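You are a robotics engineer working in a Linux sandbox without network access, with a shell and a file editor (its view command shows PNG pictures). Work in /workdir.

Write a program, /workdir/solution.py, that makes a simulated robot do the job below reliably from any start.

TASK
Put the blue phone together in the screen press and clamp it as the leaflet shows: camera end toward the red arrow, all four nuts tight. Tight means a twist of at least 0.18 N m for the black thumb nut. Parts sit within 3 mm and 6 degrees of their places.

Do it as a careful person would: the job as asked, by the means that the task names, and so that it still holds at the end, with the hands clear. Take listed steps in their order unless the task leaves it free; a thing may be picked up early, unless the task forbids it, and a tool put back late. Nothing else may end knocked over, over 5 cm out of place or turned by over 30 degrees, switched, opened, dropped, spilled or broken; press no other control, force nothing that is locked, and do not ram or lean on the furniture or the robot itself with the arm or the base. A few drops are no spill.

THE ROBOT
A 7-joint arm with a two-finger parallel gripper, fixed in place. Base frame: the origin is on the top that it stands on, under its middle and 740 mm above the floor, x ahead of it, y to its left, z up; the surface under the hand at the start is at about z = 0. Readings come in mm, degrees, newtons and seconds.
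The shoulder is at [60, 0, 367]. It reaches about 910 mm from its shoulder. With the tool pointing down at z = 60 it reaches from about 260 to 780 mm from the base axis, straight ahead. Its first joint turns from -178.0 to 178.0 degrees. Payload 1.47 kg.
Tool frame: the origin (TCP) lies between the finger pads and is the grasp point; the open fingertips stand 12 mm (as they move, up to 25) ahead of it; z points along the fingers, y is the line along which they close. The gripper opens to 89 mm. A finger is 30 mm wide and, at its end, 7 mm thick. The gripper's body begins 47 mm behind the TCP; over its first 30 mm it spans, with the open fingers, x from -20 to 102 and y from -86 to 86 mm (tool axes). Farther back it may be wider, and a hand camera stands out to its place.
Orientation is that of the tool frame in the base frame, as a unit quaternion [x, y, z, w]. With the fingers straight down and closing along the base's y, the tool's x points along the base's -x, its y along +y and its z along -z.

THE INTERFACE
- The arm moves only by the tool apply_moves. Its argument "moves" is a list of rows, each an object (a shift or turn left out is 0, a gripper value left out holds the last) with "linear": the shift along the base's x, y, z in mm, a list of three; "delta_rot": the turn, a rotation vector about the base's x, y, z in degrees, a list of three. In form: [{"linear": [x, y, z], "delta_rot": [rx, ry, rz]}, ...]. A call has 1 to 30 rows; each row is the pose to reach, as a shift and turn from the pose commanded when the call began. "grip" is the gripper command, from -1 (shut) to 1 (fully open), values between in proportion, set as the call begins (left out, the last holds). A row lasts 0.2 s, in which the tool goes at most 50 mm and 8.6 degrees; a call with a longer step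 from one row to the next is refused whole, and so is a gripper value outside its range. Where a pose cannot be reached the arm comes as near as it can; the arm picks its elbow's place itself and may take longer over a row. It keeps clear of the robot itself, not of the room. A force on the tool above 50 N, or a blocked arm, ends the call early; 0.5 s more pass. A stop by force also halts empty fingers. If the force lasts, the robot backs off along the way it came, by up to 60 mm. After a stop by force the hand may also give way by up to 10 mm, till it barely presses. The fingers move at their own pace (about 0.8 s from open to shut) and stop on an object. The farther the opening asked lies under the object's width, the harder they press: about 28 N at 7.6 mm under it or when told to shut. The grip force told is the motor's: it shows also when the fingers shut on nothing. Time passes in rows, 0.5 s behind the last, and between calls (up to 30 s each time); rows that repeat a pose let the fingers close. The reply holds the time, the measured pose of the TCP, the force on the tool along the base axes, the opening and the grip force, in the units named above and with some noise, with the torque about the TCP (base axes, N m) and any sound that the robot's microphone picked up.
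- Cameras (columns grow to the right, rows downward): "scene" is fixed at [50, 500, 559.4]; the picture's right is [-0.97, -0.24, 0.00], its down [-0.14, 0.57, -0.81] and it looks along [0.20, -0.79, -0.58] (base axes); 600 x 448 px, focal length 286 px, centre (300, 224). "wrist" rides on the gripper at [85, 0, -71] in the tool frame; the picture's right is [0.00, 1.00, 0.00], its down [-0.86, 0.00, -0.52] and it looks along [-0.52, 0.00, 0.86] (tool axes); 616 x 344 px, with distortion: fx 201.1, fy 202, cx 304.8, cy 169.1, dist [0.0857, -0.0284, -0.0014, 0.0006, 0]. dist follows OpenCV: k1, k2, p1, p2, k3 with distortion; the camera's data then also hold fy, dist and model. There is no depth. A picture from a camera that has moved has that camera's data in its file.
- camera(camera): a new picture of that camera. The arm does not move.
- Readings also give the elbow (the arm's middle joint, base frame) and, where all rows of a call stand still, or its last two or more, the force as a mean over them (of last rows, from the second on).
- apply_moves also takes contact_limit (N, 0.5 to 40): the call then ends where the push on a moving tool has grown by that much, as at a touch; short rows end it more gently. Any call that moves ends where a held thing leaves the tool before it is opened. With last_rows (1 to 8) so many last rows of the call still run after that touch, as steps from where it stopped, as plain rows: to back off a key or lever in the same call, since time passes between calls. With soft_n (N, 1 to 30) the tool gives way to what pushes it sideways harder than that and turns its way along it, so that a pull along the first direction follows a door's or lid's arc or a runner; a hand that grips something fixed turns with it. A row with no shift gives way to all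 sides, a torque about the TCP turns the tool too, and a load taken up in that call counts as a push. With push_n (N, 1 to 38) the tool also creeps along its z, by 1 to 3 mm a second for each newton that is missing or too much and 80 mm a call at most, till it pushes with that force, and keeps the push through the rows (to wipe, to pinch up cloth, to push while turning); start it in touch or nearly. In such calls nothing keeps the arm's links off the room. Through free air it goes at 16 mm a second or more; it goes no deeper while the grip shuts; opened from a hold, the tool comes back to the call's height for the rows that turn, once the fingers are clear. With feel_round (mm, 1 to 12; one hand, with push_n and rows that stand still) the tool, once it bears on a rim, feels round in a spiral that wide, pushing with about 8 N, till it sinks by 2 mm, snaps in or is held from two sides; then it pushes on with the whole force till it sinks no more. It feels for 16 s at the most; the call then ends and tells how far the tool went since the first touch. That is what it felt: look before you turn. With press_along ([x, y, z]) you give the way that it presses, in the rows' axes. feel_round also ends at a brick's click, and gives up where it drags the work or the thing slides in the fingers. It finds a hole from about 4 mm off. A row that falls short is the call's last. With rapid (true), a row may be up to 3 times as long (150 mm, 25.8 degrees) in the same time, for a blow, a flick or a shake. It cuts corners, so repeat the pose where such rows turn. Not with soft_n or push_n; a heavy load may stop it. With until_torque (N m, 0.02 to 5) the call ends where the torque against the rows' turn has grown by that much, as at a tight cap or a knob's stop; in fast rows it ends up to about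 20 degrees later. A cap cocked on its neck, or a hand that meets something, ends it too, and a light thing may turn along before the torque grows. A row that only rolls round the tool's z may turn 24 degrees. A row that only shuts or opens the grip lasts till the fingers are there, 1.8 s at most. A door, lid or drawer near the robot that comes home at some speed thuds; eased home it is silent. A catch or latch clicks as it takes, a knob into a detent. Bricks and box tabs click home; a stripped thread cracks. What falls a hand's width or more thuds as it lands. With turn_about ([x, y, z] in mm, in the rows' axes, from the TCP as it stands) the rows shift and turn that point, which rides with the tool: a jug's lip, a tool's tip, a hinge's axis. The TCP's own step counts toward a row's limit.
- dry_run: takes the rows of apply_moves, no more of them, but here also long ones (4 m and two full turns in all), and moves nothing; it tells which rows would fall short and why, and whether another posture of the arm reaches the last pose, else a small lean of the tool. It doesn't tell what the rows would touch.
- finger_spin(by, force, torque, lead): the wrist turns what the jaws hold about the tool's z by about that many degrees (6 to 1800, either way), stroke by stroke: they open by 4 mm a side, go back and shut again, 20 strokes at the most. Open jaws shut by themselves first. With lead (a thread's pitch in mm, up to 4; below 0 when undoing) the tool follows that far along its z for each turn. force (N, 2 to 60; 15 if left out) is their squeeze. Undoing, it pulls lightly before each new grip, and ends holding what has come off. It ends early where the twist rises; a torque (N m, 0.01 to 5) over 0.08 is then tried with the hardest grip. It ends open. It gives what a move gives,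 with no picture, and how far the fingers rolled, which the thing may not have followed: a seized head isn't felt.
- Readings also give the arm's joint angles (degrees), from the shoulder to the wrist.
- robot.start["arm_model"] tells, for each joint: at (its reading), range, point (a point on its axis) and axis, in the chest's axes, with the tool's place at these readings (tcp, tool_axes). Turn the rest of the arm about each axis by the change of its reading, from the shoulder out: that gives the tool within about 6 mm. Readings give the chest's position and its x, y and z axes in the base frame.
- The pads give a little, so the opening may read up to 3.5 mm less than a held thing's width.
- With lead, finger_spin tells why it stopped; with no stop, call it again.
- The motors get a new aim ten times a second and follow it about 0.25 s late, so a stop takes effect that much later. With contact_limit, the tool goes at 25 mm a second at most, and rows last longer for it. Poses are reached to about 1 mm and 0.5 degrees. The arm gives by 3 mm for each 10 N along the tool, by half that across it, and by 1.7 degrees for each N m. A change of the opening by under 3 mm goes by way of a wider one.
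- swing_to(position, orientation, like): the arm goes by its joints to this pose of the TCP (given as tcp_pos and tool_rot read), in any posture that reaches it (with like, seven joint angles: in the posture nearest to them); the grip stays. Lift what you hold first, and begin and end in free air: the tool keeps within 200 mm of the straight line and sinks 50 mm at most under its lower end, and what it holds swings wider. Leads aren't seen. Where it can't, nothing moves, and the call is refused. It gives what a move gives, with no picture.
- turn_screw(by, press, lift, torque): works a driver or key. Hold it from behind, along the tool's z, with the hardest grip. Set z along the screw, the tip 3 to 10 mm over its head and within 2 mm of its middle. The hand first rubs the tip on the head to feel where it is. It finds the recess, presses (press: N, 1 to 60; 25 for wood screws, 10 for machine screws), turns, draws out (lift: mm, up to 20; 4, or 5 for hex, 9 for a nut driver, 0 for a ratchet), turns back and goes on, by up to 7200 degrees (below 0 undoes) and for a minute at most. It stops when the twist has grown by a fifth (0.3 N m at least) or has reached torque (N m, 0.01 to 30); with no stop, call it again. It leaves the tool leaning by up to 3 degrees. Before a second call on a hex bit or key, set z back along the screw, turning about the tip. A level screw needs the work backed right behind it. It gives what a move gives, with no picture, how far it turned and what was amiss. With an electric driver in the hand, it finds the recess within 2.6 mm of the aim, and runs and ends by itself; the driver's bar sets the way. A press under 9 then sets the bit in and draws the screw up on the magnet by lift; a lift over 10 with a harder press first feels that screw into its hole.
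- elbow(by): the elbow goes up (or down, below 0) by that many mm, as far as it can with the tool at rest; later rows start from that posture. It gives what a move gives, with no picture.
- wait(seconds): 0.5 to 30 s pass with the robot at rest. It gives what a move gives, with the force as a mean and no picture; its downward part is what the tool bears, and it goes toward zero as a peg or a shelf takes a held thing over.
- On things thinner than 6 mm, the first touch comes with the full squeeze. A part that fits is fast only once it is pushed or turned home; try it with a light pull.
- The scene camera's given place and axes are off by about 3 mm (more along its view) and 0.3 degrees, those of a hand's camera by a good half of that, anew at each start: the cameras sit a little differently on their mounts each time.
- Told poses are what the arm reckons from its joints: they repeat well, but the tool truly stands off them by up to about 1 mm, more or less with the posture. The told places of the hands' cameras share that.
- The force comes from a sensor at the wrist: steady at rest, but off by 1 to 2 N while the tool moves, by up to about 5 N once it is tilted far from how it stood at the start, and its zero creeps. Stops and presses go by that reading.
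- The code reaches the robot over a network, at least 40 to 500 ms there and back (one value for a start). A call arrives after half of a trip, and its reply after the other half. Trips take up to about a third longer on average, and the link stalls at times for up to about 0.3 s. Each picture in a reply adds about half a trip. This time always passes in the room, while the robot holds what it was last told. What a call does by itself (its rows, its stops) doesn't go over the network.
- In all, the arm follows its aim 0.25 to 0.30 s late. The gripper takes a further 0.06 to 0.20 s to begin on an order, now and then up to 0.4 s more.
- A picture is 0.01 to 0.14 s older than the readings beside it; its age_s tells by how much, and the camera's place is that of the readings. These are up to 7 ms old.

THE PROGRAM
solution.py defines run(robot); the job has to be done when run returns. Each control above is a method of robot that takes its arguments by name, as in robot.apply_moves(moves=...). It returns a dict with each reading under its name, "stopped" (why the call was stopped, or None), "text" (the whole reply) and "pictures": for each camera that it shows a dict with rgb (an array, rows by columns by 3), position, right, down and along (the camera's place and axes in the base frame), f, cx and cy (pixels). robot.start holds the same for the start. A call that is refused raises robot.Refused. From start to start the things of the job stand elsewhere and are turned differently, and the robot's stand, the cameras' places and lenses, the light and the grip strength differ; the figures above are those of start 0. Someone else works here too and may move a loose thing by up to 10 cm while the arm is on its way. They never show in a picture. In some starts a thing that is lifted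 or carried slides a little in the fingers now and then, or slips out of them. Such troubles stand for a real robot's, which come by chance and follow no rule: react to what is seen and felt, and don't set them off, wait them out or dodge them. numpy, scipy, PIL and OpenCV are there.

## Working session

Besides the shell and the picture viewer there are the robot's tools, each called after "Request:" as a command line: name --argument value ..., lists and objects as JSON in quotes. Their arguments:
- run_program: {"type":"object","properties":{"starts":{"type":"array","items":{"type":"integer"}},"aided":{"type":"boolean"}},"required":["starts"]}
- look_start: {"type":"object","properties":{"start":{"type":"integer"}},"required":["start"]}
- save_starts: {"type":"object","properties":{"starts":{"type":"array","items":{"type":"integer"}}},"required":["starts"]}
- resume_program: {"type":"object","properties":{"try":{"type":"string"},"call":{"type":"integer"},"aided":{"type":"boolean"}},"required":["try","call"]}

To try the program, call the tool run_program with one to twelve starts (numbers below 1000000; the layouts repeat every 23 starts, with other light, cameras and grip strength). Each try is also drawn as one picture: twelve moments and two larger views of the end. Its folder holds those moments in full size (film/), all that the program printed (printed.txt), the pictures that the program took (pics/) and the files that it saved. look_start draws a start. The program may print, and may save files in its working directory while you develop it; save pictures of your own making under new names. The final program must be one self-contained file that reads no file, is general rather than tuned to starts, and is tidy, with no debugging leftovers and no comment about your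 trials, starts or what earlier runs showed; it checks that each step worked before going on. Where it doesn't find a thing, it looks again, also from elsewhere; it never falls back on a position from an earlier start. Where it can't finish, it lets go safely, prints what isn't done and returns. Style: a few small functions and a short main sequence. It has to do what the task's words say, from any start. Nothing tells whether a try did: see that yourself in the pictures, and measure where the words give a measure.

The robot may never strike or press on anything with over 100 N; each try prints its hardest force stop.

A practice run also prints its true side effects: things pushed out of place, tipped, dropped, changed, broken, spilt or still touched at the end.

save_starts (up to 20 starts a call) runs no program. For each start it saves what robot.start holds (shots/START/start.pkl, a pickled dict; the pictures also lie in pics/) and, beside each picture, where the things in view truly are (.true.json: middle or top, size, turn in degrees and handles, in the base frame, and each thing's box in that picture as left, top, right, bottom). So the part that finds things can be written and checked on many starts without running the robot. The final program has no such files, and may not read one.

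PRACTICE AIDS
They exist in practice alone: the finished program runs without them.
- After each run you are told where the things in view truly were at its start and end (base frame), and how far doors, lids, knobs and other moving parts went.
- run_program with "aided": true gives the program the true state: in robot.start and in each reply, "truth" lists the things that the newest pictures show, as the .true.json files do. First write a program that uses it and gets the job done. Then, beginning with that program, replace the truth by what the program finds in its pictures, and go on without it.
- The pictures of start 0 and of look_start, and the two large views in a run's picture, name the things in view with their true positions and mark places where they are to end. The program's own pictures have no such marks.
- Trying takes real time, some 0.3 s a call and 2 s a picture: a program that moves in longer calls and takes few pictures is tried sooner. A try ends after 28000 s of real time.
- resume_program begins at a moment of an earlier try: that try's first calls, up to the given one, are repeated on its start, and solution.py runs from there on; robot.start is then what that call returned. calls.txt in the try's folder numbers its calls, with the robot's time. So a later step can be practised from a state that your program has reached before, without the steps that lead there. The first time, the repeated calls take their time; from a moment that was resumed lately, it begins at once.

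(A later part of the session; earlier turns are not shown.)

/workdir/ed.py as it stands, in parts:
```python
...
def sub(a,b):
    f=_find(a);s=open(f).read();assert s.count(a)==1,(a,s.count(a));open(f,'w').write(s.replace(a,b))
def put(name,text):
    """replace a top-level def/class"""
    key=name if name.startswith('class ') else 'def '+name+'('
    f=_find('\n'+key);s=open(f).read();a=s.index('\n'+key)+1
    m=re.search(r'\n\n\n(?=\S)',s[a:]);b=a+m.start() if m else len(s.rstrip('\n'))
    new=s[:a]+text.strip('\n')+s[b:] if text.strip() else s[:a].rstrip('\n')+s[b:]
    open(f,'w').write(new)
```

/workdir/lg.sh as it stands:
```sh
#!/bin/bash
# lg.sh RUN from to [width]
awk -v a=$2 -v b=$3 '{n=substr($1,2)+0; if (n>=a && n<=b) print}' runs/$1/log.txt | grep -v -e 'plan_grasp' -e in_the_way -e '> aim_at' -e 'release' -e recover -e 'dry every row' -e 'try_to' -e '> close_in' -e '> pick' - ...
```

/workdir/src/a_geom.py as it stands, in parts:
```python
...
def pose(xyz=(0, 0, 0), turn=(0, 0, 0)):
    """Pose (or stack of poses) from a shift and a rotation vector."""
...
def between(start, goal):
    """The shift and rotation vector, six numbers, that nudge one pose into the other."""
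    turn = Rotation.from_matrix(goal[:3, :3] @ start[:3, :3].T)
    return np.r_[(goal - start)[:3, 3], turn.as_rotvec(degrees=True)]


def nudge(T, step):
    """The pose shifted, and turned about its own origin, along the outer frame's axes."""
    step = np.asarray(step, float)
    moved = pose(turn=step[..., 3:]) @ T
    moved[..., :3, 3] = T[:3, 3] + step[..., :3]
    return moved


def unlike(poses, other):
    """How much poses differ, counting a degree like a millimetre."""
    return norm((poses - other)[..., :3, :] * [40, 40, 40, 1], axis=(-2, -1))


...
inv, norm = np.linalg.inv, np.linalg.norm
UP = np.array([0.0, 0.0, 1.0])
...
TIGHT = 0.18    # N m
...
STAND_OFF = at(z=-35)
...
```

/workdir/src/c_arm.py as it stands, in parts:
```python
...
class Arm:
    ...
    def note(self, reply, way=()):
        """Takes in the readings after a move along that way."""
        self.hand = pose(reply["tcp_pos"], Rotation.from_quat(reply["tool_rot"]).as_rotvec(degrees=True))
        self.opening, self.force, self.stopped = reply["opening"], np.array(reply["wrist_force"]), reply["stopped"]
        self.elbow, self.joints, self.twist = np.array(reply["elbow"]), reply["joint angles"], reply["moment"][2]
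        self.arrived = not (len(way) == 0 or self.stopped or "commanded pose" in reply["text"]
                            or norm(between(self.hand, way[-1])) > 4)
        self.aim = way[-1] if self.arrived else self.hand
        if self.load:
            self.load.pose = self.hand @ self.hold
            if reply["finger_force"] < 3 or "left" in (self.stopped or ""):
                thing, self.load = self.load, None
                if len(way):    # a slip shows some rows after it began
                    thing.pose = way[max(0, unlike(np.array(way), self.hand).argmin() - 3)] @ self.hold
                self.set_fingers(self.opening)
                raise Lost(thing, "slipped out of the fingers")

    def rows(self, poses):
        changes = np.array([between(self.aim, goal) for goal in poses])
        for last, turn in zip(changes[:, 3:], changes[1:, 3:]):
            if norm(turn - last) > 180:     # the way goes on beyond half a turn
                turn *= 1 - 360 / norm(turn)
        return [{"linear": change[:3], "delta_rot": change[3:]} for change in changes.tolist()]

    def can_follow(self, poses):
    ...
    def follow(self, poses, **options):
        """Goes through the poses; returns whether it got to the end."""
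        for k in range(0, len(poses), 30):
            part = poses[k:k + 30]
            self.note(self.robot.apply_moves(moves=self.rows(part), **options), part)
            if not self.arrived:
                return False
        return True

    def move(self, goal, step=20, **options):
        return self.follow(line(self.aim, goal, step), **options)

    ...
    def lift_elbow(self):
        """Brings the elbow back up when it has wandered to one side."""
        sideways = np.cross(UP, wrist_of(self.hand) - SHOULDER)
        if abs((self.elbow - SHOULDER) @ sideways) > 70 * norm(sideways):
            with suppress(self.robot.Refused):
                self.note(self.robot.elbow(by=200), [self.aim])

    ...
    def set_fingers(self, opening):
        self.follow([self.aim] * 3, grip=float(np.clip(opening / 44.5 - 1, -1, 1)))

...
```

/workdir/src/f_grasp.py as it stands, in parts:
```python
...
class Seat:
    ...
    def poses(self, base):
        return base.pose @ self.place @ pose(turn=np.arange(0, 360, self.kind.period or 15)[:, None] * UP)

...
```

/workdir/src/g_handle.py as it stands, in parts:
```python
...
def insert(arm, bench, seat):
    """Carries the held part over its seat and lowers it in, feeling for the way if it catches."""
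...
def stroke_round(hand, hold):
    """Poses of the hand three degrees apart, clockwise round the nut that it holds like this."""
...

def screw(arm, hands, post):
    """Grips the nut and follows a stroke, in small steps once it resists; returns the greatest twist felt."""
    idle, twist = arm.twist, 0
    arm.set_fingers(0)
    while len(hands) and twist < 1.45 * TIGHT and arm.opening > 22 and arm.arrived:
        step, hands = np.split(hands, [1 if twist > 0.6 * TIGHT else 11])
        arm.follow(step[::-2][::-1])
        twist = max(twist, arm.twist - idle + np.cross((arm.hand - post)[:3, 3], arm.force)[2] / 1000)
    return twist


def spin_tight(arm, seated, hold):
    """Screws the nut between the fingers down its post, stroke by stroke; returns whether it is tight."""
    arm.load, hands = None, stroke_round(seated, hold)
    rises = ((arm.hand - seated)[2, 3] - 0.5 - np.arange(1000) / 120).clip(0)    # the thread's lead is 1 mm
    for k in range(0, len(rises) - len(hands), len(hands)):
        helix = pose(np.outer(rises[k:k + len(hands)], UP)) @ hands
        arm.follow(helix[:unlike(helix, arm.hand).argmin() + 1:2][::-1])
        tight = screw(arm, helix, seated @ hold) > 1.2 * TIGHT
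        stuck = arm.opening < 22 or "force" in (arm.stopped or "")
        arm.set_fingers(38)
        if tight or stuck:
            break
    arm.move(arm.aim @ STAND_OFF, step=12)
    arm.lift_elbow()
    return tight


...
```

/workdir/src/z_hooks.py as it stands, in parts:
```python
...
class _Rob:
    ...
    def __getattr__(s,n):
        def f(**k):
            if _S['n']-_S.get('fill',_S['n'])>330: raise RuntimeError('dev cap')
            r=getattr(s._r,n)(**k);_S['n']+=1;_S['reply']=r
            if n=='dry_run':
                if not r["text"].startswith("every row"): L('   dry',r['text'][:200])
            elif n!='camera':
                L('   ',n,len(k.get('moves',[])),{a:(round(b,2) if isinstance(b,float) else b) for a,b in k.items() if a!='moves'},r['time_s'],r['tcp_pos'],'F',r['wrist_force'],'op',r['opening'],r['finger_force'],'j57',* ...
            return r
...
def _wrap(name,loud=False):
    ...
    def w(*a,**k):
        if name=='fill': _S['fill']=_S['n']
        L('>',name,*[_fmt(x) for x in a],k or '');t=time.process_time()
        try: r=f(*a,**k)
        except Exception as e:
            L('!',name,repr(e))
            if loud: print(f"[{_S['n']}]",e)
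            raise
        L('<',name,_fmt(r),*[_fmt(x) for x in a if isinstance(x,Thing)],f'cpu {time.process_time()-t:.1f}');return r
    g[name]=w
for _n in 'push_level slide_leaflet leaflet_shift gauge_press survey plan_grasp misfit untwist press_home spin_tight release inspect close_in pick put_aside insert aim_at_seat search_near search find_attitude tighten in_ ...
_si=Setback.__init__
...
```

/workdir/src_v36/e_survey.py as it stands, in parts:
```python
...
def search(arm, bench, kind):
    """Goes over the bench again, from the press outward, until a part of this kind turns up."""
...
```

```bash
cd /workdir && ./lg.sh 039_start141 624 789 260 | sed -e 's/ op / /' | cut -c1-130 | awk 'NR<24 || NR>130'; grep -n "commanded pose" runs/039_start95/log.txt | awk -F'[][]' '$2>1070' | cut -c1-300 | head
```

```text
[624] mv 8 {'cl': 4} 1082.9 [205.7,62.2,90.6] F [-0.4,-0.4,-1.2] 25.6 23.7 j57 -18 6 M 0.02 row 6: touch
[624] > spin_tight (205.7,62.3,84.7 y30.0 t164.0) (1.8,0.0,29.9 y90.0 t164.0) 
[625] mv 10 {} 1085.5 [200.4,65.5,90.2] F [-2.3,-0.2,-0.4] 26.0 24.4 j57 -45 -16 M -0.15 
[626] mv 3 {'grip': -1.0} 1086.7 [200.3,65.5,90.2] F [-2.7,0.1,-0.5] 26.0 23.5 j57 -45 -16 M -0.09 
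[627] mv 6 {} 1088.8 [203.4,64.5,90.2] F [-0.5,-0.7,-1.1] 26.0 23.3 j57 -29 -4 M 0.02 
[628] mv 1 {} 1089.6 [203.7,64.3,90.2] F [-2.1,-2.4,0.1] 26.0 23.5 j57 -27 -3 M 0.03 
[629] mv 1 {} 1090.4 [203.9,64.2,90.4] F [-2.7,-2.3,0.3] 26.0 23.8 j57 -26 -1 M 0.04 
[630] mv 1 {} 1091.2 [204.2,64.0,90.4] F [-3.0,-2.4,0.8] 26.0 23.8 j57 -24 -1 M 0.03 
[631] mv 1 {} 1092.0 [204.4,63.8,90.4] F [-1.2,-1.1,-0.9] 26.0 23.5 j57 -23 0 M 0.04 
[632] mv 1 {} 1092.9 [204.7,63.5,90.3] F [-0.7,-1.1,-0.3] 26.0 24.3 j57 -21 1 M 0.05 
[633] mv 1 {} 1093.7 [204.9,63.3,90.3] F [-0.4,-1.4,0.3] 26.0 24.1 j57 -20 2 M 0.03 
[634] mv 1 {} 1094.5 [205.1,63.0,90.3] F [-0.2,-0.3,-1.3] 26.0 23.3 j57 -19 3 M 0.05 
[635] mv 1 {} 1095.4 [205.3,62.4,90.5] F [0.1,-0.4,-1.7] 26.0 24.3 j57 -18 5 M 0.04 
[636] mv 1 {} 1096.2 [205.4,62.1,90.4] F [0.3,-1.3,-0.5] 26.0 23.3 j57 -18 7 M 0.04 
[637] mv 1 {} 1097.0 [205.6,62.0,90.2] F [0.1,-0.7,-0.9] 26.0 23.9 j57 -17 8 M 0.06 
[638] mv 1 {} 1097.9 [205.6,61.7,90.3] F [0.3,-1.6,-1.0] 26.0 24.4 j57 -16 10 M 0.03 
[639] mv 1 {} 1098.7 [205.8,61.7,90.2] F [0.3,-1.3,-1.0] 26.0 24.2 j57 -15 11 M 0.03 
[640] mv 1 {} 1099.7 [205.9,61.3,90.1] F [-0.6,-0.1,0.1] 26.0 23.6 j57 -14 12 M 0.0 
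[641] mv 1 {} 1100.5 [206.2,60.9,90.1] F [0.1,-1.1,-0.6] 26.0 23.6 j57 -13 13 M 0.04 
[642] mv 1 {} 1101.4 [206.3,60.5,90.1] F [0.2,-1.1,-0.2] 26.0 23.5 j57 -12 15 M 0.06 
[643] mv 1 {} 1102.2 [206.3,60.2,90.1] F [0.2,-1.3,-0.8] 26.0 24.0 j57 -11 16 M 0.04 
[644] mv 1 {} 1103.0 [206.3,59.9,90.1] F [0.0,-1.1,-0.1] 26.0 23.7 j57 -10 18 M 0.03 
[645] mv 1 {} 1103.9 [206.4,59.6,90.2] F [-0.1,-1.1,-0.6] 26.0 23.8 j57 -9 19 M 0.04 
[753] mv 3 {'grip': -1.0} 1329.0 [200.1,65.8,85.1] F [2.2,-0.5,-0.4] 25.6 28.0 j57 -65 -2 M 0.04 
[754] mv 6 {} 1330.9 [203.7,65.0,85.0] F [4.1,-2.7,-0.5] 25.6 28.3 j57 -51 10 M 0.09 
[755] mv 6 {} 1332.7 [206.0,61.9,84.9] F [4.3,-3.0,-0.2] 25.6 27.9 j57 -40 26 M 0.05 
[756] mv 6 {} 1334.5 [206.6,58.2,84.8] F [3.2,-3.5,0.4] 25.6 27.4 j57 -34 43 M 0.04 
[757] mv 5 {} 1336.2 [205.2,54.8,84.8] F [3.3,-2.6,0.1] 25.6 27.8 j57 -33 61 M 0.04 
[758] mv 3 {'grip': -0.15} 1337.8 [204.0,55.5,84.7] F [-0.5,-0.7,0.1] 37.6 0.1 j57 -33 61 M -0.01 
[759] mv 22 {} 1342.8 [199.1,66.3,83.9] F [-0.9,-0.1,-0.3] 37.6 0.1 j57 -64 -2 M 0.05 
[760] mv 3 {'grip': -1.0} 1344.4 [200.4,66.4,85.2] F [2.2,-0.7,-0.2] 26.0 28.3 j57 -64 -3 M 0.06 
[761] mv 6 {} 1346.3 [203.8,65.4,85.2] F [1.4,-1.1,4.0] 26.0 27.6 j57 -51 10 M 0.01 
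[762] mv 6 {} 1348.1 [206.7,62.2,85.1] F [2.6,-1.8,3.6] 26.0 27.5 j57 -40 26 M 0.06 
[763] mv 6 {} 1349.9 [207.3,58.1,84.8] F [3.5,0.2,-0.4] 26.0 27.7 j57 -35 43 M -0.03 
[764] mv 5 {} 1351.6 [205.7,54.6,84.9] F [2.3,-5.2,0.0] 26.0 27.9 j57 -31 60 M 0.05 
[765] mv 3 {'grip': -0.15} 1353.8 [205.7,54.6,84.8] F [-0.1,-0.5,0.0] 38.0 0.1 j57 -31 60 M 0.01 
[766] mv 22 {} 1358.9 [198.7,66.0,84.4] F [-1.0,0.2,-0.2] 38.0 0.1 j57 -63 -3 M 0.06 
[767] mv 3 {'grip': -1.0} 1360.5 [200.4,66.6,84.5] F [2.1,-0.9,-0.1] 25.6 28.1 j57 -63 -3 M 0.08 
[768] mv 6 {} 1362.3 [203.9,65.2,84.6] F [4.5,-3.0,-0.8] 25.6 28.1 j57 -50 9 M 0.09 
[769] mv 6 {} 1364.1 [206.6,62.1,84.5] F [3.5,-2.0,-0.8] 25.6 28.2 j57 -39 25 M 0.04 
[770] mv 6 {} 1366.0 [207.2,58.2,84.3] F [3.4,-2.0,-0.5] 25.6 27.7 j57 -34 42 M 0.0 
[771] mv 5 {} 1367.7 [205.8,54.9,84.2] F [2.1,-5.1,0.0] 25.6 28.0 j57 -32 60 M 0.0 
[772] mv 3 {'grip': -0.15} 1369.6 [205.8,54.9,84.2] F [0.0,-0.5,-0.3] 38.4 0.0 j57 -32 60 M 0.01 
[773] mv 22 {} 1374.6 [198.9,66.5,84.1] F [-0.5,0.1,-1.1] 38.4 0.1 j57 -63 -3 M 0.04 
[774] mv 3 {'grip': -1.0} 1376.2 [200.3,66.6,84.4] F [2.2,-0.8,-0.5] 26.0 27.6 j57 -63 -3 M 0.06 
[775] mv 6 {} 1378.0 [203.9,65.3,84.4] F [4.5,-1.3,-0.3] 26.0 28.2 j57 -50 9 M 0.21 
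[776] mv 1 {} 1378.9 [204.2,65.0,84.4] F [4.2,-2.4,-0.6] 26.0 27.6 j57 -49 11 M 0.22 
[777] mv 1 {} 1379.9 [204.6,65.0,84.3] F [3.7,-1.0,-0.5] 26.0 27.7 j57 -49 12 M 0.22 
[778] mv 1 {} 1380.7 [204.9,64.7,84.3] F [3.8,-1.1,-0.7] 26.0 28.3 j57 -47 14 M 0.27 
[779] mv 1 {} 1381.7 [205.2,64.3,84.4] F [3.5,-1.5,-0.9] 26.0 27.9 j57 -46 15 M 0.17 
[780] mv 1 {} 1382.5 [205.3,64.0,84.4] F [3.7,-1.7,-0.8] 26.0 27.6 j57 -45 17 M 0.2 
[781] mv 1 {} 1383.3 [205.3,63.9,84.3] F [2.7,-1.4,-0.5] 26.0 27.8 j57 -45 18 M 0.21 
[782] mv 1 {} 1384.2 [205.8,63.5,84.3] F [3.6,-1.1,-0.7] 25.6 27.9 j57 -43 19 M 0.2 
[783] mv 1 {} 1385.1 [205.7,63.1,84.4] F [3.7,-1.9,-0.6] 25.6 27.7 j57 -42 21 M 0.28 
[784] mv 1 {} 1386.0 [205.8,62.8,84.5] F [2.2,-1.9,-0.5] 25.6 28.1 j57 -41 22 M 0.31 
[785] mv 1 {} 1386.8 [205.9,62.5,84.5] F [3.0,-2.2,-0.4] 25.6 27.8 j57 -40 23 M 0.28 
[786] mv 1 {} 1387.7 [206.3,62.1,84.4] F [3.1,-2.7,-0.7] 25.6 27.0 j57 -39 25 M 0.37 
[787] mv 3 {'grip': -0.15} 1389.3 [204.6,62.0,84.4] F [-0.5,-0.5,-0.5] 37.6 0.1 j57 -40 25 M 0.01 
[788] mv 3 {} 1390.5 [213.6,66.8,118.5] F [-0.2,-0.4,-1.0] 37.6 0.1 j57 -41 28 M 0.01 
[789] elbow 0 {'by': 200} 1391.8 [213.2,66.6,118.2] F [-0.1,-0.2,-0.9] 37.6 0.1 j57 -23 15 M 0.01 
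[789] < spin_tight True
```

```bash
cd /workdir && cat runs/03[0-9]_start*/log.txt | grep "apply_moves" | sed -e 's/.* el [0-9.]* *//' | sed -e 's/[0-9.]\+/N/g' | cut -c1-210 | sort | uniq -c | sort -rn | head -30
```

```text
  13777 
   1533 stops so far: N, the hardest at N N
    711 stops so far: N
    280 stopped in row N: the force on the tool changed by as much as was asked; the commanded pose now lies on the ro
    224 stopped in row N: the force on the tool changed by as much as was asked; the commanded pose now lies on the r
     34 stops so far: N, the hardest at N N; stopped in row N: the force on the tool changed by as much as was asked;
     33 stopped in row N: the held thing left the tool; the commanded pose is now the measured one
     31 stops so far: N; stopped in row N: the force on the tool changed by as much as was asked; the commanded pose n
     16 stops so far: N; stopped in row N: the force on the tool changed by as much as was asked; the commanded pose no
     15 stops so far: N, the hardest at N N; stopped in row N: the force on the tool changed by as much as was asked; 
     12 stopped in row N: it sank and bears again, or is held from two sides; the commanded pose is now the measured o
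      5 stopped in row N: the torque grew by the amount asked; the commanded pose is now the measured one
      4 stops so far: N; stopped in row N: the held thing left the tool; the commanded pose is now the measured one
      3 stops so far: N; stopped in row N: the arm was blocked (arm near the robot's body); the commanded pose is now t
      3 stops so far: N, the hardest at N N; stopped in row N: the force on the tool passed its limit at N N (the rea
      1 stops so far: N; stopped in row N: the arm was blocked (arm near the robot's body); the commanded pose is now 
      1 stops so far: N; stopped in row N: it sank and bears again, or is held from two sides; the commanded pose is no
      1 stops so far: N, the hardest at N N; stopped in row N: it sank and bears again, or is held from two sides; the
```

```bash
cd /workdir && cat runs/0*_start*/log.txt | grep "apply_moves" | grep -o "the commanded pose now lies.*" | sed -e 's/[0-9.]\+/N/g' | awk '{print length($0), $0}' | sort -rn | uniq | head -3; grep -rh -o "the commanded pose now lies[^\\]*" runs/00*/printed.txt runs/01*/printed.txt 2>/dev/null | head -3;  cat runs/0*_start*/log.txt | grep "apply_moves" | sed -e 's/.* el [0-9.]* *//' | grep -i -e "short" -e "reach" | sed -e 's/[0-9.]\+/N/g' | cut -c1-260 | sort | uniq -c | sort -rn | head; head -c 1500 runs/039_start95/calls.txt
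```

```text
37 the commanded pose now lies on the ro
36 the commanded pose now lies on the r
the commanded pose now lies on the row's line, as far along as the tool got"]
the commanded pose now lies on the row's line, as far along as the tool got"]
the commanded pose now lies on the row's line, as far along as the tool got"]
1 1.0 s apply_moves
2 6.3 s apply_moves
3 11.9 s apply_moves
4 13.3 s elbow
5 13.4 s camera
6 16.1 s apply_moves
7 16.2 s camera
8 19.0 s apply_moves
9 19.1 s camera
10 21.8 s apply_moves
11 21.9 s camera
12 24.6 s apply_moves
13 24.7 s camera
14 27.5 s apply_moves
15 27.6 s camera
16 29.1 s apply_moves
17 29.2 s camera
18 31.7 s apply_moves
19 31.8 s camera
20 34.8 s apply_moves
21 36.0 s elbow
22 36.1 s camera
23 37.9 s dry_run
24 43.7 s apply_moves
25 43.8 s camera
26 44.0 s dry_run
27 47.3 s apply_moves
28 48.6 s apply_moves
29 48.7 s camera
30 48.9 s dry_run
31 52.0 s apply_moves
32 52.1 s camera
33 52.4 s dry_run
34 56.0 s apply_moves
35 56.1 s camera
36 56.5 s dry_run
37 61.7 s apply_moves
38 61.8 s camera
39 62.1 s dry_run
40 65.5 s apply_moves
41 65.7 s camera
42 66.0 s dry_run
43 69.2 s apply_moves
44 69.3 s camera
45 69.6 s dry_run
46 72.1 s apply_moves
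47 72.2 s camera
48 72.5 s dry_run
49 74.9 s apply_moves
50 75.0 s camera
51 76.3 s dry_run
52 81.5 s apply_moves
53 81.7 s camera
54 83.2 s dry_run
55 85.4 s apply_moves
56 85.5 s camera
57 88.0 s dry_run
58 90.2 s apply_moves
59 90.3 s camera
60 93.5 s dry_run
61 95.6 s apply_moves
62 95.7 s camera
63 99.2 s dry_run
64 101.7 s apply_moves
65 101.8 s camera
66 104.0 s dry_run
67 106.1 s apply_moves
68 106.2 s camera
69 108.9 s dry_run
70 110.9 s apply_moves
71 111.0 s camera
72 113.8 s dry_run
73 116.1 s apply_moves
74 116.2 s camera
75 118.9 s dry_run
76 123.3 s apply_moves
77 123.5 s camera
78 125.8 s dry_run
79 
```

```bash
cd /workdir && ./lg.sh 039_start141 936 950 260 | sed -e 's/ op / /' | cut -c1-130; ./lg.sh 039_start141 946 1075 260 | grep -e "mv 30" -e spin -e "'cl'" -e "mv 3 {}" | cut -c1-100; echo; ./lg.sh 039_start137 581 1415 260 | grep -e "mv 30" -e "> spin" | cut -c1-60 | awk '{printf "%s %s %s | ", $1, $4, $5} /spin/{print ""}'
```

```text
[936] mv 3 {'grip': -0.15} 1706.7 [278.6,231.7,83.1] F [-0.8,-0.3,-0.5] 37.6 0.0 j57 -15 3 M 0.03 
[937] mv 3 {} 1708.0 [278.5,232.4,118.6] F [-0.4,-0.5,-0.2] 37.6 0.1 j57 0 -7 M 0.03 
[937] < spin_tight True
[938] look (327.4,302.1,189.9 y-36.0 t149.0)
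[940] mv 13 {} 1711.8 [293.3,177.1,116.1] F [-0.4,-0.3,0.0] 37.6 0.1 j57 33 -101 M 0.02 
[942] look (269.0,245.8,199.7 y18.0 t158.1)
[942] < misfit 0.07 nut(280.0,231.1,55.4 y165.0 t0.0)s0.64
[942] > tighten  
[943] mv 3 {'grip': -0.15} 1715.8 [293.3,177.2,115.9] F [-0.6,-0.5,-0.1] 38.0 0.1 j57 33 -101 M 0.02 
[945] mv 19 {} 1720.4 [278.2,60.1,118.6] F [-0.7,-0.5,-0.4] 38.0 0.1 j57 23 -14 M 0.03 
[946] mv 9 {'cl': 4} 1722.8 [278.3,60.4,83.8] F [-0.9,-0.2,-0.4] 38.0 0.2 j57 14 -9 M 0.03 
[946] > spin_tight (280.0,59.2,83.3 y15.0 t180.0) (0.0,-0.0,27.9 y-0.0 t180.0) 
[947] mv 16 {} 1726.7 [277.8,60.4,83.5] F [-0.8,-0.2,-1.1] 38.0 0.0 j57 5 -92 M 0.03 
[948] mv 3 {'grip': -1.0} 1728.3 [279.3,60.9,84.3] F [1.2,0.7,2.2] 25.6 27.7 j57 5 -92 M 0.04 
[949] mv 6 {} 1730.2 [280.3,60.9,84.2] F [3.6,1.6,0.6] 25.6 27.2 j57 6 -63 M 0.06 
[950] mv 6 {} 1732.0 [281.3,60.3,84.3] F [6.3,-0.8,-0.4] 25.6 27.7 j57 10 -33 M 0.05 
[946] mv 9 {'cl': 4} 1722.8 [278.3,60.4,83.8] F [-0.9,-0.2,-0.4] op 38.0 0.2 j57 14 -9 M 0.03 
[946] > spin_tight (280.0,59.2,83.3 y15.0 t180.0) (0.0,-0.0,27.9 y-0.0 t180.0) 
[954] mv 3 {} 1738.9 [280.3,57.9,84.2] F [8.9,-7.8,-2.9] op 25.6 27.8 j57 19 74 M 0.04 
[956] mv 30 {} 1747.6 [278.2,60.6,83.0] F [-0.6,-0.1,-0.3] op 38.4 0.0 j57 2 -90 M 0.02 
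[963] mv 3 {} 1759.9 [280.3,57.7,84.2] F [8.4,-6.9,-0.3] op 25.6 27.8 j57 17 75 M 0.01 
[965] mv 30 {} 1768.5 [278.3,60.3,83.7] F [-0.8,-0.2,-0.3] op 38.4 0.1 j57 0 -89 M 0.03 
[972] mv 3 {} 1780.7 [280.2,58.0,84.0] F [8.7,-8.3,-2.4] op 25.6 27.8 j57 15 76 M 0.04 
[974] mv 30 {} 1789.8 [278.2,60.4,83.1] F [-0.9,-0.2,-0.6] op 38.4 0.0 j57 -1 -88 M 0.02 
[981] mv 3 {} 1801.9 [280.4,57.9,84.4] F [7.2,-7.4,-0.2] op 25.2 27.4 j57 14 77 M 0.04 
[983] mv 30 {} 1810.6 [278.2,60.1,83.6] F [-1.1,0.1,-0.7] op 38.4 0.0 j57 -3 -86 M 0.02 
[990] mv 3 {} 1822.7 [280.5,57.9,83.6] F [7.6,-7.8,-2.1] op 25.6 28.1 j57 10 80 M -0.01 
[992] mv 30 {} 1831.4 [278.4,60.2,83.6] F [-1.0,0.2,-0.3] op 38.4 0.0 j57 -4 -86 M 0.02 
[999] mv 3 {} 1843.6 [280.5,57.8,83.7] F [7.0,-7.3,-0.5] op 25.6 27.9 j57 11 79 M 0.02 
[1001] mv 30 {} 1852.3 [278.0,60.1,83.1] F [-1.3,-0.4,-0.3] op 38.4 0.1 j57 -4 -86 M 0.02 
[1008] mv 3 {} 1864.3 [280.3,57.8,84.1] F [8.7,-8.7,-2.6] op 25.6 28.0 j57 11 79 M 0.04 
[1010] mv 30 {} 1873.0 [278.3,60.2,83.2] F [-1.1,-0.1,-0.9] op 38.9 0.0 j57 -4 -86 M 0.02 
[1017] mv 3 {} 1885.1 [280.1,57.8,83.6] F [7.7,-9.4,-2.8] op 26.0 27.2 j57 10 79 M 0.03 
[1019] mv 30 {} 1894.2 [278.0,60.1,83.5] F [-1.4,-0.4,-0.5] op 38.9 0.0 j57 -5 -86 M 0.03 
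[1026] mv 3 {} 1906.5 [280.3,58.1,83.0] F [8.4,-8.9,-4.9] op 26.0 28.1 j57 10 80 M 0.04 
[1028] mv 30 {} 1915.2 [278.0,60.1,83.4] F [-1.4,-0.2,-0.7] op 37.6 0.1 j57 -5 -85 M 0.02 
[1035] mv 3 {} 1927.3 [280.2,58.2,82.9] F [8.0,-7.9,-3.6] op 26.0 27.8 j57 10 80 M 0.05 
[1037] mv 30 {} 1936.0 [278.2,60.3,83.3] F [-1.2,-0.1,-0.5] op 37.6 0.2 j57 -6 -85 M 0.03 
[1044] mv 3 {} 1948.1 [280.3,58.6,83.4] F [6.4,-6.2,-1.3] op 25.6 27.9 j57 10 80 M 0.04 
[1046] mv 30 {} 1957.2 [277.8,60.2,83.6] F [-1.4,-0.1,-0.3] op 37.6 0.0 j57 -6 -85 M 0.03 
[1053] mv 3 {} 1969.5 [280.5,57.9,83.8] F [8.1,-7.9,-2.0] op 25.6 27.6 j57 9 80 M 0.07 
[1055] mv 30 {} 1978.6 [278.4,60.0,83.9] F [-1.1,-0.1,-0.7] op 38.4 0.0 j57 -6 -85 M 0.03 
[1068] mv 3 {} 1993.3 [278.1,60.1,118.5] F [-1.4,-0.1,-0.9] op 37.6 0.1 j57 0 -32 M 0.02 
[1068] < spin_tight True
[1072] mv 9 {'cl': 4} 1999.6 [197.9,232.3,83.7] F [-1.0,-0.3,-0.4] op 37.6 0.1 j57 -7 4 M 0.03 
[1072] > spin_tight (199.9,231.2,83.3 y60.0 t180.0) (0.0,-0.0,27.9 y-0.0 t180.0) 

[581] (580.2,-184.9,83.0 y-15.0 | 
[591] {} 1072.6 | [600] {} 1093.9 | [609] {} 1115.0 | [618] {} 1136.3 | [627] {} 1157.7 | [636] {} 1178.9 | [645] {} 1200.2 | [654] {} 1221.4 | [663] {} 1242.7 | [672] {} 1263.7 | [681] {} 1284.9 | [690] {} 1306.4 | [772] (402.0,-119.6,84.1 y-15.0 | 
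[816] {} 1481.8 | [825] {} 1503.2 | [834] {} 1524.1 | [843] {} 1545.2 | [852] {} 1566.2 | [861] {} 1587.2 | [870] {} 1608.1 | [879] {} 1629.1 | [888] {} 1650.5 | [897] {} 1671.9 | [906] {} 1693.0 | [915] {} 1714.5 | [1005] (523.4,-240.9,82.9 y-30.0 | 
[1059] {} 1900.1 | [1068] {} 1921.5 | [1077] {} 1942.5 | [1086] {} 1963.9 | [1095] {} 1985.5 | [1104] {} 2007.0 | [1113] {} 2028.6 | [1122] {} 2049.8 | [1131] {} 2071.3 | [1140] {} 2092.9 | [1149] {} 2114.2 | [1158] {} 2135.3 | [1221] (458.9,-62.9,83.5 y-15.0 | 
[1231] {} 2255.3 | [1240] {} 2276.7 | [1249] {} 2298.0 | [1258] {} 2319.0 | [1267] {} 2340.0 | [1276] {} 2361.3 | [1285] {} 2383.3 | [1294] {} 2404.8 | [1303] {} 2427.1 | [1312] {} 2448.3 | [1321] {} 2469.7 | [1330] {} 2490.8 | [1352] (580.4,-184.5,83.2 y-15.0 | 
[1362] (402.1,-119.6,83.3 y-15.0 | 
[1392] (523.8,-241.1,83.2 y-30.0 | 
[1405] (458.7,-63.0,83.3 y-15.0 | 
```

```bash
cd /workdir && cat > dr.py <<'E'
import re,sys
for r in sys.argv[1:]:
    print('==',r)
    cur=None;prev=None
    for l in open(f'runs/{r}/log.txt'):
        if '> spin_tight' in l:
            m=re.findall(r'\(([-\d.]+),([-\d.]+),([-\d.]+) y([-\d.]+) t([-\d.]+)',l);cur=[float(x) for x in m[0]];
            p=[float(x) for x in re.search(r'\[([-\d., ]+)\] F',prev).group(1).split(',')]
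            print(l.split(']')[0][1:],'hold',m[1][0],'t',m[0][4],'touch %.1f,%.1f:'%(p[0]-cur[0],p[1]-cur[1]),end=' ')
        elif '< spin_tight' in l or '! spin' in l: cur=None;print()
        elif cur and 'apply_moves' in l and "'grip': -0.15" in prev and 'apply_moves 3 ' not in l:
            p=[float(x) for x in re.search(r'\[([-\d., ]+)\] F',l).group(1).split(',')]
            print('%.1f,%.1f'%(p[0]-cur[0],p[1]-cur[1]),end=' ')
        if 'apply_moves' in l: prev=l
E
python3 dr.py 039_start137 039_start136 039_start146 039_start118 039_start141
```

```text
== 039_start137
581 hold 0.0 t 180.0 touch -0.4,0.7: -0.4,-0.4 -0.3,0.2 -0.5,-0.9 -0.2,-0.7 0.2,-0.2 0.1,-0.5 -0.1,0.1 -0.3,0.0 0.0,-0.6 -0.3,-0.4 -0.2,-0.7 -0.1,-0.3 
772 hold -0.1 t 180.0 touch -0.5,0.4: 0.2,0.2 -0.1,0.7 -0.1,-0.2 0.2,0.3 -0.3,-0.1 0.2,0.4 0.0,0.5 0.1,0.8 0.0,0.8 0.0,0.9 0.1,0.6 -0.1,0.9 
1005 hold 0.4 t 180.0 touch -0.4,0.2: -0.7,-1.1 -0.2,-2.1 -0.7,-2.8 -1.0,-1.6 -0.4,-1.4 0.0,-1.9 -0.8,-1.2 -0.4,-1.6 -0.5,-1.5 -0.6,-1.4 -0.7,-1.7 -0.3,-2.1 
1221 hold -0.3 t 180.0 touch -0.6,0.2: 0.3,0.1 0.0,0.1 -0.2,0.5 -0.7,0.3 -0.8,0.7 -0.7,0.8 -1.5,0.9 -1.2,0.6 -1.1,1.3 -1.0,0.5 -1.6,1.5 -1.5,1.5 
1352 hold 0.0 t 180.0 touch -1.5,1.1: 
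1362 hold 0.0 t 180.0 touch -1.0,1.0: 
1392 hold 0.0 t 180.0 touch -0.8,1.2: 
1405 hold 0.0 t 180.0 touch -0.7,1.3: 
== 039_start136
638 hold -0.1 t 180.0 touch -0.3,0.2: -0.4,-0.2 0.0,0.8 0.1,0.8 0.1,0.9 -0.1,0.8 -0.7,1.1 0.0,1.7 -0.5,1.5 -0.1,1.7 0.1,2.4 0.0,2.3 -0.2,1.9 
862 hold -0.3 t 180.0 touch -0.1,0.5: 0.3,2.0 0.0,1.9 0.2,2.2 0.0,1.7 0.3,2.0 0.1,2.2 0.2,1.9 -0.2,2.3 0.2,2.0 0.1,2.5 0.6,1.9 0.2,2.2 
1032 hold -1.6 t 164.0 touch -0.2,0.0: 3.3,-8.4 3.1,-8.1 2.4,-8.6 2.7,-8.8 2.8,-7.9 2.3,-7.9 2.2,-7.9 2.8,-8.3 2.3,-8.7 1.9,-7.9 1.9,-7.9 2.1,-8.1 
1264 hold -0.0 t 180.0 touch -0.6,-0.2: 
1327 hold 0.0 t 180.0 touch 0.1,-0.2: 
1386 hold 0.0 t 180.0 touch 0.3,-0.5: 
1434 hold 0.0 t 180.0 touch -0.1,-0.4: 
1470 hold 0.0 t 180.0 touch -0.1,-0.1: 0.4,0.4 0.6,0.2 0.2,0.1 -0.1,-0.1 0.1,-0.2 0.1,0.5 
== 039_start146
556 hold -0.1 t 180.0 touch 0.1,0.1: -0.2,0.8 -0.1,0.7 -0.5,0.5 -0.7,0.1 -0.2,0.1 -0.3,1.1 -0.1,0.4 0.4,0.7 0.5,0.7 0.3,0.4 0.8,0.6 0.7,-0.3 
744 hold 0.6 t 180.0 touch 0.1,-0.3: 0.6,-1.1 0.4,-0.8 0.5,-1.0 0.4,-0.7 0.0,-0.7 0.0,-0.8 0.0,-1.3 -0.2,-1.2 -0.3,-1.0 -0.4,-0.8 0.1,-0.8 -0.6,-0.6 
932 hold -0.2 t 180.0 touch -0.3,0.4: 
1034 hold -1.0 t 180.0 touch -0.7,0.1: -1.1,1.8 -1.5,1.6 -1.5,1.9 -0.5,2.5 -1.4,2.7 -0.2,2.4 -0.6,3.0 -0.7,3.4 -0.8,3.5 -1.0,3.2 -0.6,3.3 -1.4,3.3 
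1164 hold 0.0 t 180.0 touch -0.1,1.9: 
1179 hold 0.0 t 180.0 touch -0.2,2.3: 
1188 hold 0.0 t 180.0 touch 0.3,2.7: 0.4,2.2 0.0,2.0 -0.2,2.2 0.2,2.6 0.1,2.5 0.1,2.2 0.1,2.8 0.4,2.4 -0.5,2.9 0.0,2.5 -0.2,2.3 
1306 hold 0.0 t 180.0 touch 0.3,2.8: 
== 039_start118
704 hold -0.4 t 180.0 touch 0.1,0.0: 0.1,1.1 0.2,0.9 0.1,1.0 -0.5,0.9 -0.3,1.2 -0.3,1.6 -0.7,1.6 -0.5,1.6 -0.6,1.4 -1.0,1.8 -1.0,2.0 -0.7,1.9 
893 hold -0.2 t 180.0 touch 0.2,0.5: 
956 hold 0.0 t 180.0 touch -0.9,2.2: -0.8,1.6 -1.0,1.2 -1.8,1.5 -1.5,1.4 -1.2,1.4 -1.5,1.6 -0.9,1.5 -1.6,1.5 -1.4,1.5 -1.0,1.9 -1.6,1.4 
1127 hold 1.4 t 164.0 touch 0.2,-0.1: 
1155 hold -0.2 t 180.0 touch 0.4,-0.3: -1.0,0.1 -0.1,0.6 -0.6,0.4 0.2,0.4 -0.2,-0.5 0.3,-0.8 0.5,-0.9 0.6,-0.5 0.6,-0.4 0.6,-0.3 0.2,-0.7 0.6,-0.7 
1290 hold 0.0 t 180.0 touch 0.7,-1.1: 
1300 hold 0.0 t 180.0 touch 1.2,-0.6: 
1311 hold 1.4 t 164.0 touch 0.5,-0.5: -5.2,3.9 -5.5,3.7 -5.5,4.2 -5.8,4.6 -5.3,4.1 -5.5,3.6 -5.3,4.3 -6.3,3.9 -6.0,3.9 -5.7,4.4 -5.3,4.5 -5.3,4.1 -5.5,3.5 -6.0,3.7 -5.7,4.5 -6.0,4.0 -5.5,4.2 
1440 hold 0.0 t 180.0 touch 1.1,-1.0: 
== 039_start141
569 hold 0.0 t 180.0 touch -0.2,0.0: 
596 hold -0.3 t 180.0 touch -0.3,-0.6: 
624 hold 1.8 t 164.0 touch 0.0,-0.1: -5.1,3.6 -5.4,3.7 -5.7,3.7 -5.7,3.6 -6.1,3.9 -5.6,3.9 -5.5,3.7 -6.1,3.6 -5.7,3.8 -6.3,4.0 -5.8,4.1 -6.2,4.1 -6.6,3.9 -6.2,3.8 -6.6,4.0 -7.0,3.7 -6.8,4.2 
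817 hold -0.0 t 180.0 touch -0.8,0.0: -1.0,0.7 -0.5,0.8 -0.5,0.7 -1.3,0.5 -1.2,0.8 -1.0,0.5 -1.5,1.2 -1.6,0.8 -1.7,0.8 -1.5,0.5 -1.9,1.1 -1.9,0.8 
946 hold 0.0 t 180.0 touch -1.7,1.2: -1.8,1.4 -1.7,1.1 -1.8,1.2 -1.8,0.9 -1.6,1.0 -2.0,0.9 -1.7,1.0 -2.0,0.9 -2.0,0.9 -1.8,1.1 -2.2,1.0 -1.6,0.8 
1072 hold 0.0 t 180.0 touch -2.0,1.1: -2.2,1.2 -1.7,0.9 -1.8,1.1 -1.9,1.1 -2.1,0.6 
```

```bash
cd /workdir && cp -r src src_v39 && cat ed.py && grep -n "arm.rows\|\.rows(\|\.note(" src/*.py && grep -n "^def nudge" -A12 src/a_geom.py && grep -n "^def between" -A8 src/a_geom.py && grep -n "^def unlike" -A6 src/a_geom.py && grep -n "^def seat_hands" -A16 src/f_grasp.py
```

```text
import re,glob
def _find(a):
    fs=[f for f in sorted(glob.glob('/workdir/src/[a-y]_*.py')) if a in open(f).read()]
    assert len(fs)==1,(a,fs);return fs[0]
def sub(a,b):
    f=_find(a);s=open(f).read();assert s.count(a)==1,(a,s.count(a));open(f,'w').write(s.replace(a,b))
def put(name,text):
    """replace a top-level def/class"""
    key=name if name.startswith('class ') else 'def '+name+'('
    f=_find('\n'+key);s=open(f).read();a=s.index('\n'+key)+1
    m=re.search(r'\n\n\n(?=\S)',s[a:]);b=a+m.start() if m else len(s.rstrip('\n'))
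    new=s[:a]+text.strip('\n')+s[b:] if text.strip() else s[:a].rstrip('\n')+s[b:]
    open(f,'w').write(new)
src/c_arm.py:83:        self.note(robot.start)
src/c_arm.py:111:        return self.robot.dry_run(moves=self.rows(poses))["text"].startswith("every row is in reach")
src/c_arm.py:117:            self.note(self.robot.apply_moves(moves=self.rows(part), **options), part)
src/c_arm.py:141:                self.note(self.robot.elbow(by=200), [self.aim])
src/d_plan.py:177:            arm.note(arm.robot.swing_to(position=high[:3, 3].tolist(), orientation=turn.tolist(),
43:def nudge(T, step):
44-    """The pose shifted, and turned about its own origin, along the outer frame's axes."""
45-    step = np.asarray(step, float)
46-    moved = pose(turn=step[..., 3:]) @ T
47-    moved[..., :3, 3] = T[:3, 3] + step[..., :3]
48-    return moved
49-
50-
51-def unlike(poses, other):
52-    """How much poses differ, counting a degree like a millimetre."""
53-    return norm((poses - other)[..., :3, :] * [40, 40, 40, 1], axis=(-2, -1))
54-
55-
37:def between(start, goal):
38-    """The shift and rotation vector, six numbers, that nudge one pose into the other."""
39-    turn = Rotation.from_matrix(goal[:3, :3] @ start[:3, :3].T)
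40-    return np.r_[(goal - start)[:3, 3], turn.as_rotvec(degrees=True)]
41-
42-
43-def nudge(T, step):
44-    """The pose shifted, and turned about its own origin, along the outer frame's axes."""
45-    step = np.asarray(step, float)
51:def unlike(poses, other):
52-    """How much poses differ, counting a degree like a millimetre."""
53-    return norm((poses - other)[..., :3, :] * [40, 40, 40, 1], axis=(-2, -1))
54-
55-
56-def yaw_of(T):
57-    return np.degrees(np.arctan2(T[1, 0], T[0, 0]))
105:def seat_hands(bench, seat, hold, width):
106-    """Those poses for letting go at the seat that are in reach and leave the fingers room, best first."""
107-    hands = seat.hands(seat.base(bench), hold, width)
108-    gaps = room(hands, hand_balls(width + 4), [thing for thing in bench.besides() if thing.placed] + bench.screens)
109-    good = in_reach(hands) & (wrist_roll(hands) < 150) & (gaps > -0.4)
110-    return hands[good][np.argsort(wrist_roll(hands[good]) - 20 * gaps[good].clip(0, 3))]
111-
112-
113-def plan_grasp(bench, thing, seat, obstacles, near=None):
114-    """The best way to take a part, or None; seat is where it is to go next, if anywhere."""
115-    best, seat = None, None if thing.tumbled else seat
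116-    for width, (local, cost, square) in grasp_table(thing.kind, thing.tumbled and thing.kind.shape.small).items():
117-        hands = thing.pose @ local
118-        wanted = grip_depth(thing, hands[square], width).max()
119-        floor = 14 if bench.on_press(thing) else 1 if wanted > 3 else 0
120-        hands[:, 2, 3] += (floor - carry(hands, finger_corners(width))[..., 2].min(1)).clip(0)
121-        cost = cost + strain(hands) + thing.tumbled * (180 - tilt_of(hands)) / 40
```

```bash
cd /workdir && cat > /tmp/e.py <<'E'
import sys; sys.path.insert(0,'/workdir')
from ed import *
sub('''        self.arrived = not (len(way) == 0 or self.stopped or "commanded pose" in reply["text"]
                            or norm(between(self.hand, way[-1])) > 4)
        self.aim = way[-1] if self.arrived else self.hand
''','''        ran_through = len(way) > 0 and not self.stopped and "commanded pose" not in reply["text"]
        self.aim = way[-1] if ran_through else self.hand
        self.arrived = ran_through and norm(between(self.hand, self.aim)) < 4
''')
sub('''    def rows(self, poses):
        changes = np.array([between(self.aim, goal) for goal in poses])
''','''    def rows(self, poses):
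        """The rows that lead through the poses, to the tenth that the robot takes; and the way they give."""
        changes = np.array([between(self.aim, goal) for goal in poses])
''')
sub('''        return [{"linear": change[:3], "delta_rot": change[3:]} for change in changes.tolist()]
''','''        changes = changes.round(1)
        return [{"linear": change[:3], "delta_rot": change[3:]} for change in changes.tolist()], nudge(self.aim, changes)
''')
sub('''moves=self.rows(poses))["text"]''','''moves=self.rows(poses)[0])["text"]''')
sub('''            part = poses[k:k + 30]
            self.note(self.robot.apply_moves(moves=self.rows(part), **options), part)
''','''            rows, way = self.rows(poses[k:k + 30])
            self.note(self.robot.apply_moves(moves=rows, **options), way)
''')
put('screw','''
def screw(arm, hands, post):
    """Grips the nut, follows a stroke, in small steps once it resists, and lets go; returns the greatest twist."""
    idle, twist = arm.twist, 0
    arm.set_fingers(0)
    while len(hands) and twist < 1.45 * TIGHT and arm.opening > 22 and arm.arrived:
        step, hands = np.split(hands, [1 if twist > 0.6 * TIGHT else 11])
        arm.follow(step[::-2][::-1])
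        twist = max(twist, arm.twist - idle + np.cross((arm.hand - post)[:3, 3], arm.force)[2] / 1000)
    went_well = arm.opening > 22 and "force" not in (arm.stopped or "")
    arm.set_fingers(38)
    return twist - max(arm.twist - idle, 0) if went_well else None
''')
put('spin_tight','''
def spin_tight(arm, seated, hold):
    """Screws the nut between the fingers down its post, stroke by stroke; returns whether it is tight."""
    arm.load, hands = None, stroke_round(seated, hold)
    rises = ((arm.hand - seated)[2, 3] - 0.5 - np.arange(1000) / 120).clip(0)    # the thread's lead is 1 mm
    stroke, twist = hands[unlike(hands, seated).argmin():], 0
    while twist is not None and twist < 1.2 * TIGHT and len(rises) > len(hands):
        helix, rises = pose(np.outer(rises[:len(stroke)], UP)) @ stroke, rises[len(stroke):]
        arm.follow(helix[:unlike(helix, arm.hand).argmin() + 1:2][::-1])
        stroke, twist = hands, screw(arm, helix, seated @ hold)
    arm.move(arm.aim @ STAND_OFF, step=12)
    arm.lift_elbow()
    return twist is not None and twist >= 1.2 * TIGHT
''')
E
python3 /tmp/e.py && sed -i "s/>330: raise/>900: raise/" src/z_hooks.py && sed -i "s/if name=='fill': _S/if name in('fill','check_nut'): _S/; s/tighten in_the_way fill'/tighten in_the_way fill check_nut'/" src/z_hooks.py && ./build.sh && python3 undef.py; sed -n 150,235p src/d_plan.py
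```

```text
1921 solution.py
unused set()
        if in_open_air(arc(out, into, 10)):
            step = 30 if arm.load else 38
            yield [*line(arm.aim, out, 0.7 * step), out, *arc(out, into, step), into], line(into, goal, 20)


def travel(arm, bench, goals, lower=0, then=np.eye(4)):
    """Goes through free air to the first goal that it can get to and go on from; returns it, or None."""
    for goal in goals:
        for route, way_in in islice(routes(arm, bench, goal), 0, 11, 5):
            if arm.can_follow([*route[::-max(3, len(route) // 20)][::-1], goal, at(z=-lower) @ goal @ then]):
                if arm.follow(route) and (unlike(arm.aim, goal) < 1 or arm.follow(way_in, contact_limit=6)):
                    arm.lift_elbow()
                    return goal
                if arm.stopped:
                    arm.move(at(z=15) @ arm.aim, contact_limit=10)
                    raise Blocked("something is in the way of the arm")
                break
    return None


def untwist(arm, bench):
    """Work close to the column can turn the forearm over; high above the bench it is brought back."""
    azimuth = np.clip(to_polar(arm.hand)[1], -60, 60)
    high = from_polar([380, azimuth, 350, np.clip(to_polar(arm.hand)[3] + arm.joints[6] / 2, -120, 120), 0, 0])
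    if travel(arm, bench, [high]) is not None and abs(arm.joints[4]) > 80:
        with suppress(arm.robot.Refused):
            turn = Rotation.from_matrix(high[:3, :3]).as_quat()
            arm.note(arm.robot.swing_to(position=high[:3, 3].tolist(), orientation=turn.tolist(),
                                        like=[float(azimuth), -15, 0, 130, 0, 60, 0]))
            arm.lift_elbow()


def travel_anyhow(arm, bench, goals, **onward):
    """Like travel, but where the posture of the arm hinders it, sets out anew from high above the bench."""
    for attempt in range(3 * bool(len(goals))):
        with suppress(Blocked):
            if attempt:
                untwist(arm, bench)
            goal = travel(arm, bench, goals, **onward)
            if goal is not None:
                return goal
    return None


def viewpoints(arm, bench, target, distance, roll):
    """Poses of the hand from which the camera sees the target from above, the best first."""
    azimuth = to_polar(at(*target) @ DOWN)[1]
    wish, leeway = np.array([0, -14, roll, 0, -0.3]), np.array([12, 10, 50, 0.2, 0.12])
    drawn = wish + leeway * RANDOM.normal(size=(1000, 5)) * np.linspace(0.1, 2.5, 1000)[:, None]
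    drawn = drawn[(abs(drawn[:, 3:] - wish[3:]) < (0.7, 0.28)).all(1)]
    turns = Rotation.from_euler("xyz", drawn[:, :3] + [0, 0, azimuth], degrees=True)
    hands = pose(turn=turns.as_rotvec(degrees=True)) @ DOWN
    cameras = hands @ arm.mount
    rays = np.einsum("nij,nj->ni", cameras[:, :3, :3], np.c_[drawn[:, 3:], np.ones(len(drawn))])
    rays /= norm(rays, axis=1, keepdims=True)
    farther = RANDOM.choice([0, 0, 25, 50], len(rays))
    eyes = target - (distance + farther[:, None]) * rays
    hands[:, :3, 3] = eyes - cameras[:, :3, 3]
    cost = np.square((drawn - wish) / leeway).sum(1) + np.square(rays[:, :2] / 0.2).sum(1) + farther / 12
    cost += 12 * ramp(norm((wrist_of(hands) - SHOULDER)[:, :2], axis=1), 190, 120)
    balls = np.r_[hand_balls(89), hand_balls(arm.opening)]
    free = (in_reach(hands) & (wrist_roll(hands) < 140) & bench.clears(hands, balls, 43)
            & (room(hands, np.r_[balls, hand_balls(30)], bench.besides()) > 14))
    order = [k for k in np.argsort(cost) if free[k]]
    return list(islice((hands[k] for k in order if in_sight(target[None], eyes[k], bench.screens)[0]), 0, 60, 12))


def look_at(arm, bench, target, distance, roll=0):
    if abs(arm.joints[4]) > 80:
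        untwist(arm, bench)
    places = (hand for farther in (0, 30, 90) for hand in viewpoints(arm, bench, target, distance + farther, roll))
    if travel(arm, bench, places) is None:
        raise Setback("no place to look from")
    if arm.opening < 85:
        arm.set_fingers(89)
    return arm.look()


def look_round(arm, bench, target, distance):
    """Views of a place from three sides, as far as the arm gets there."""
    views = []
    for yaw in RANDOM.uniform(0, 120) + np.array([0, 120, 240, 60, 180, 300]):
        with suppress(Setback):
            if len(views) < 3:
                views.append(look_at(arm, bench, carry(at(*target, yaw), (0.45 * distance, 0, 0)), distance))
    return views
```

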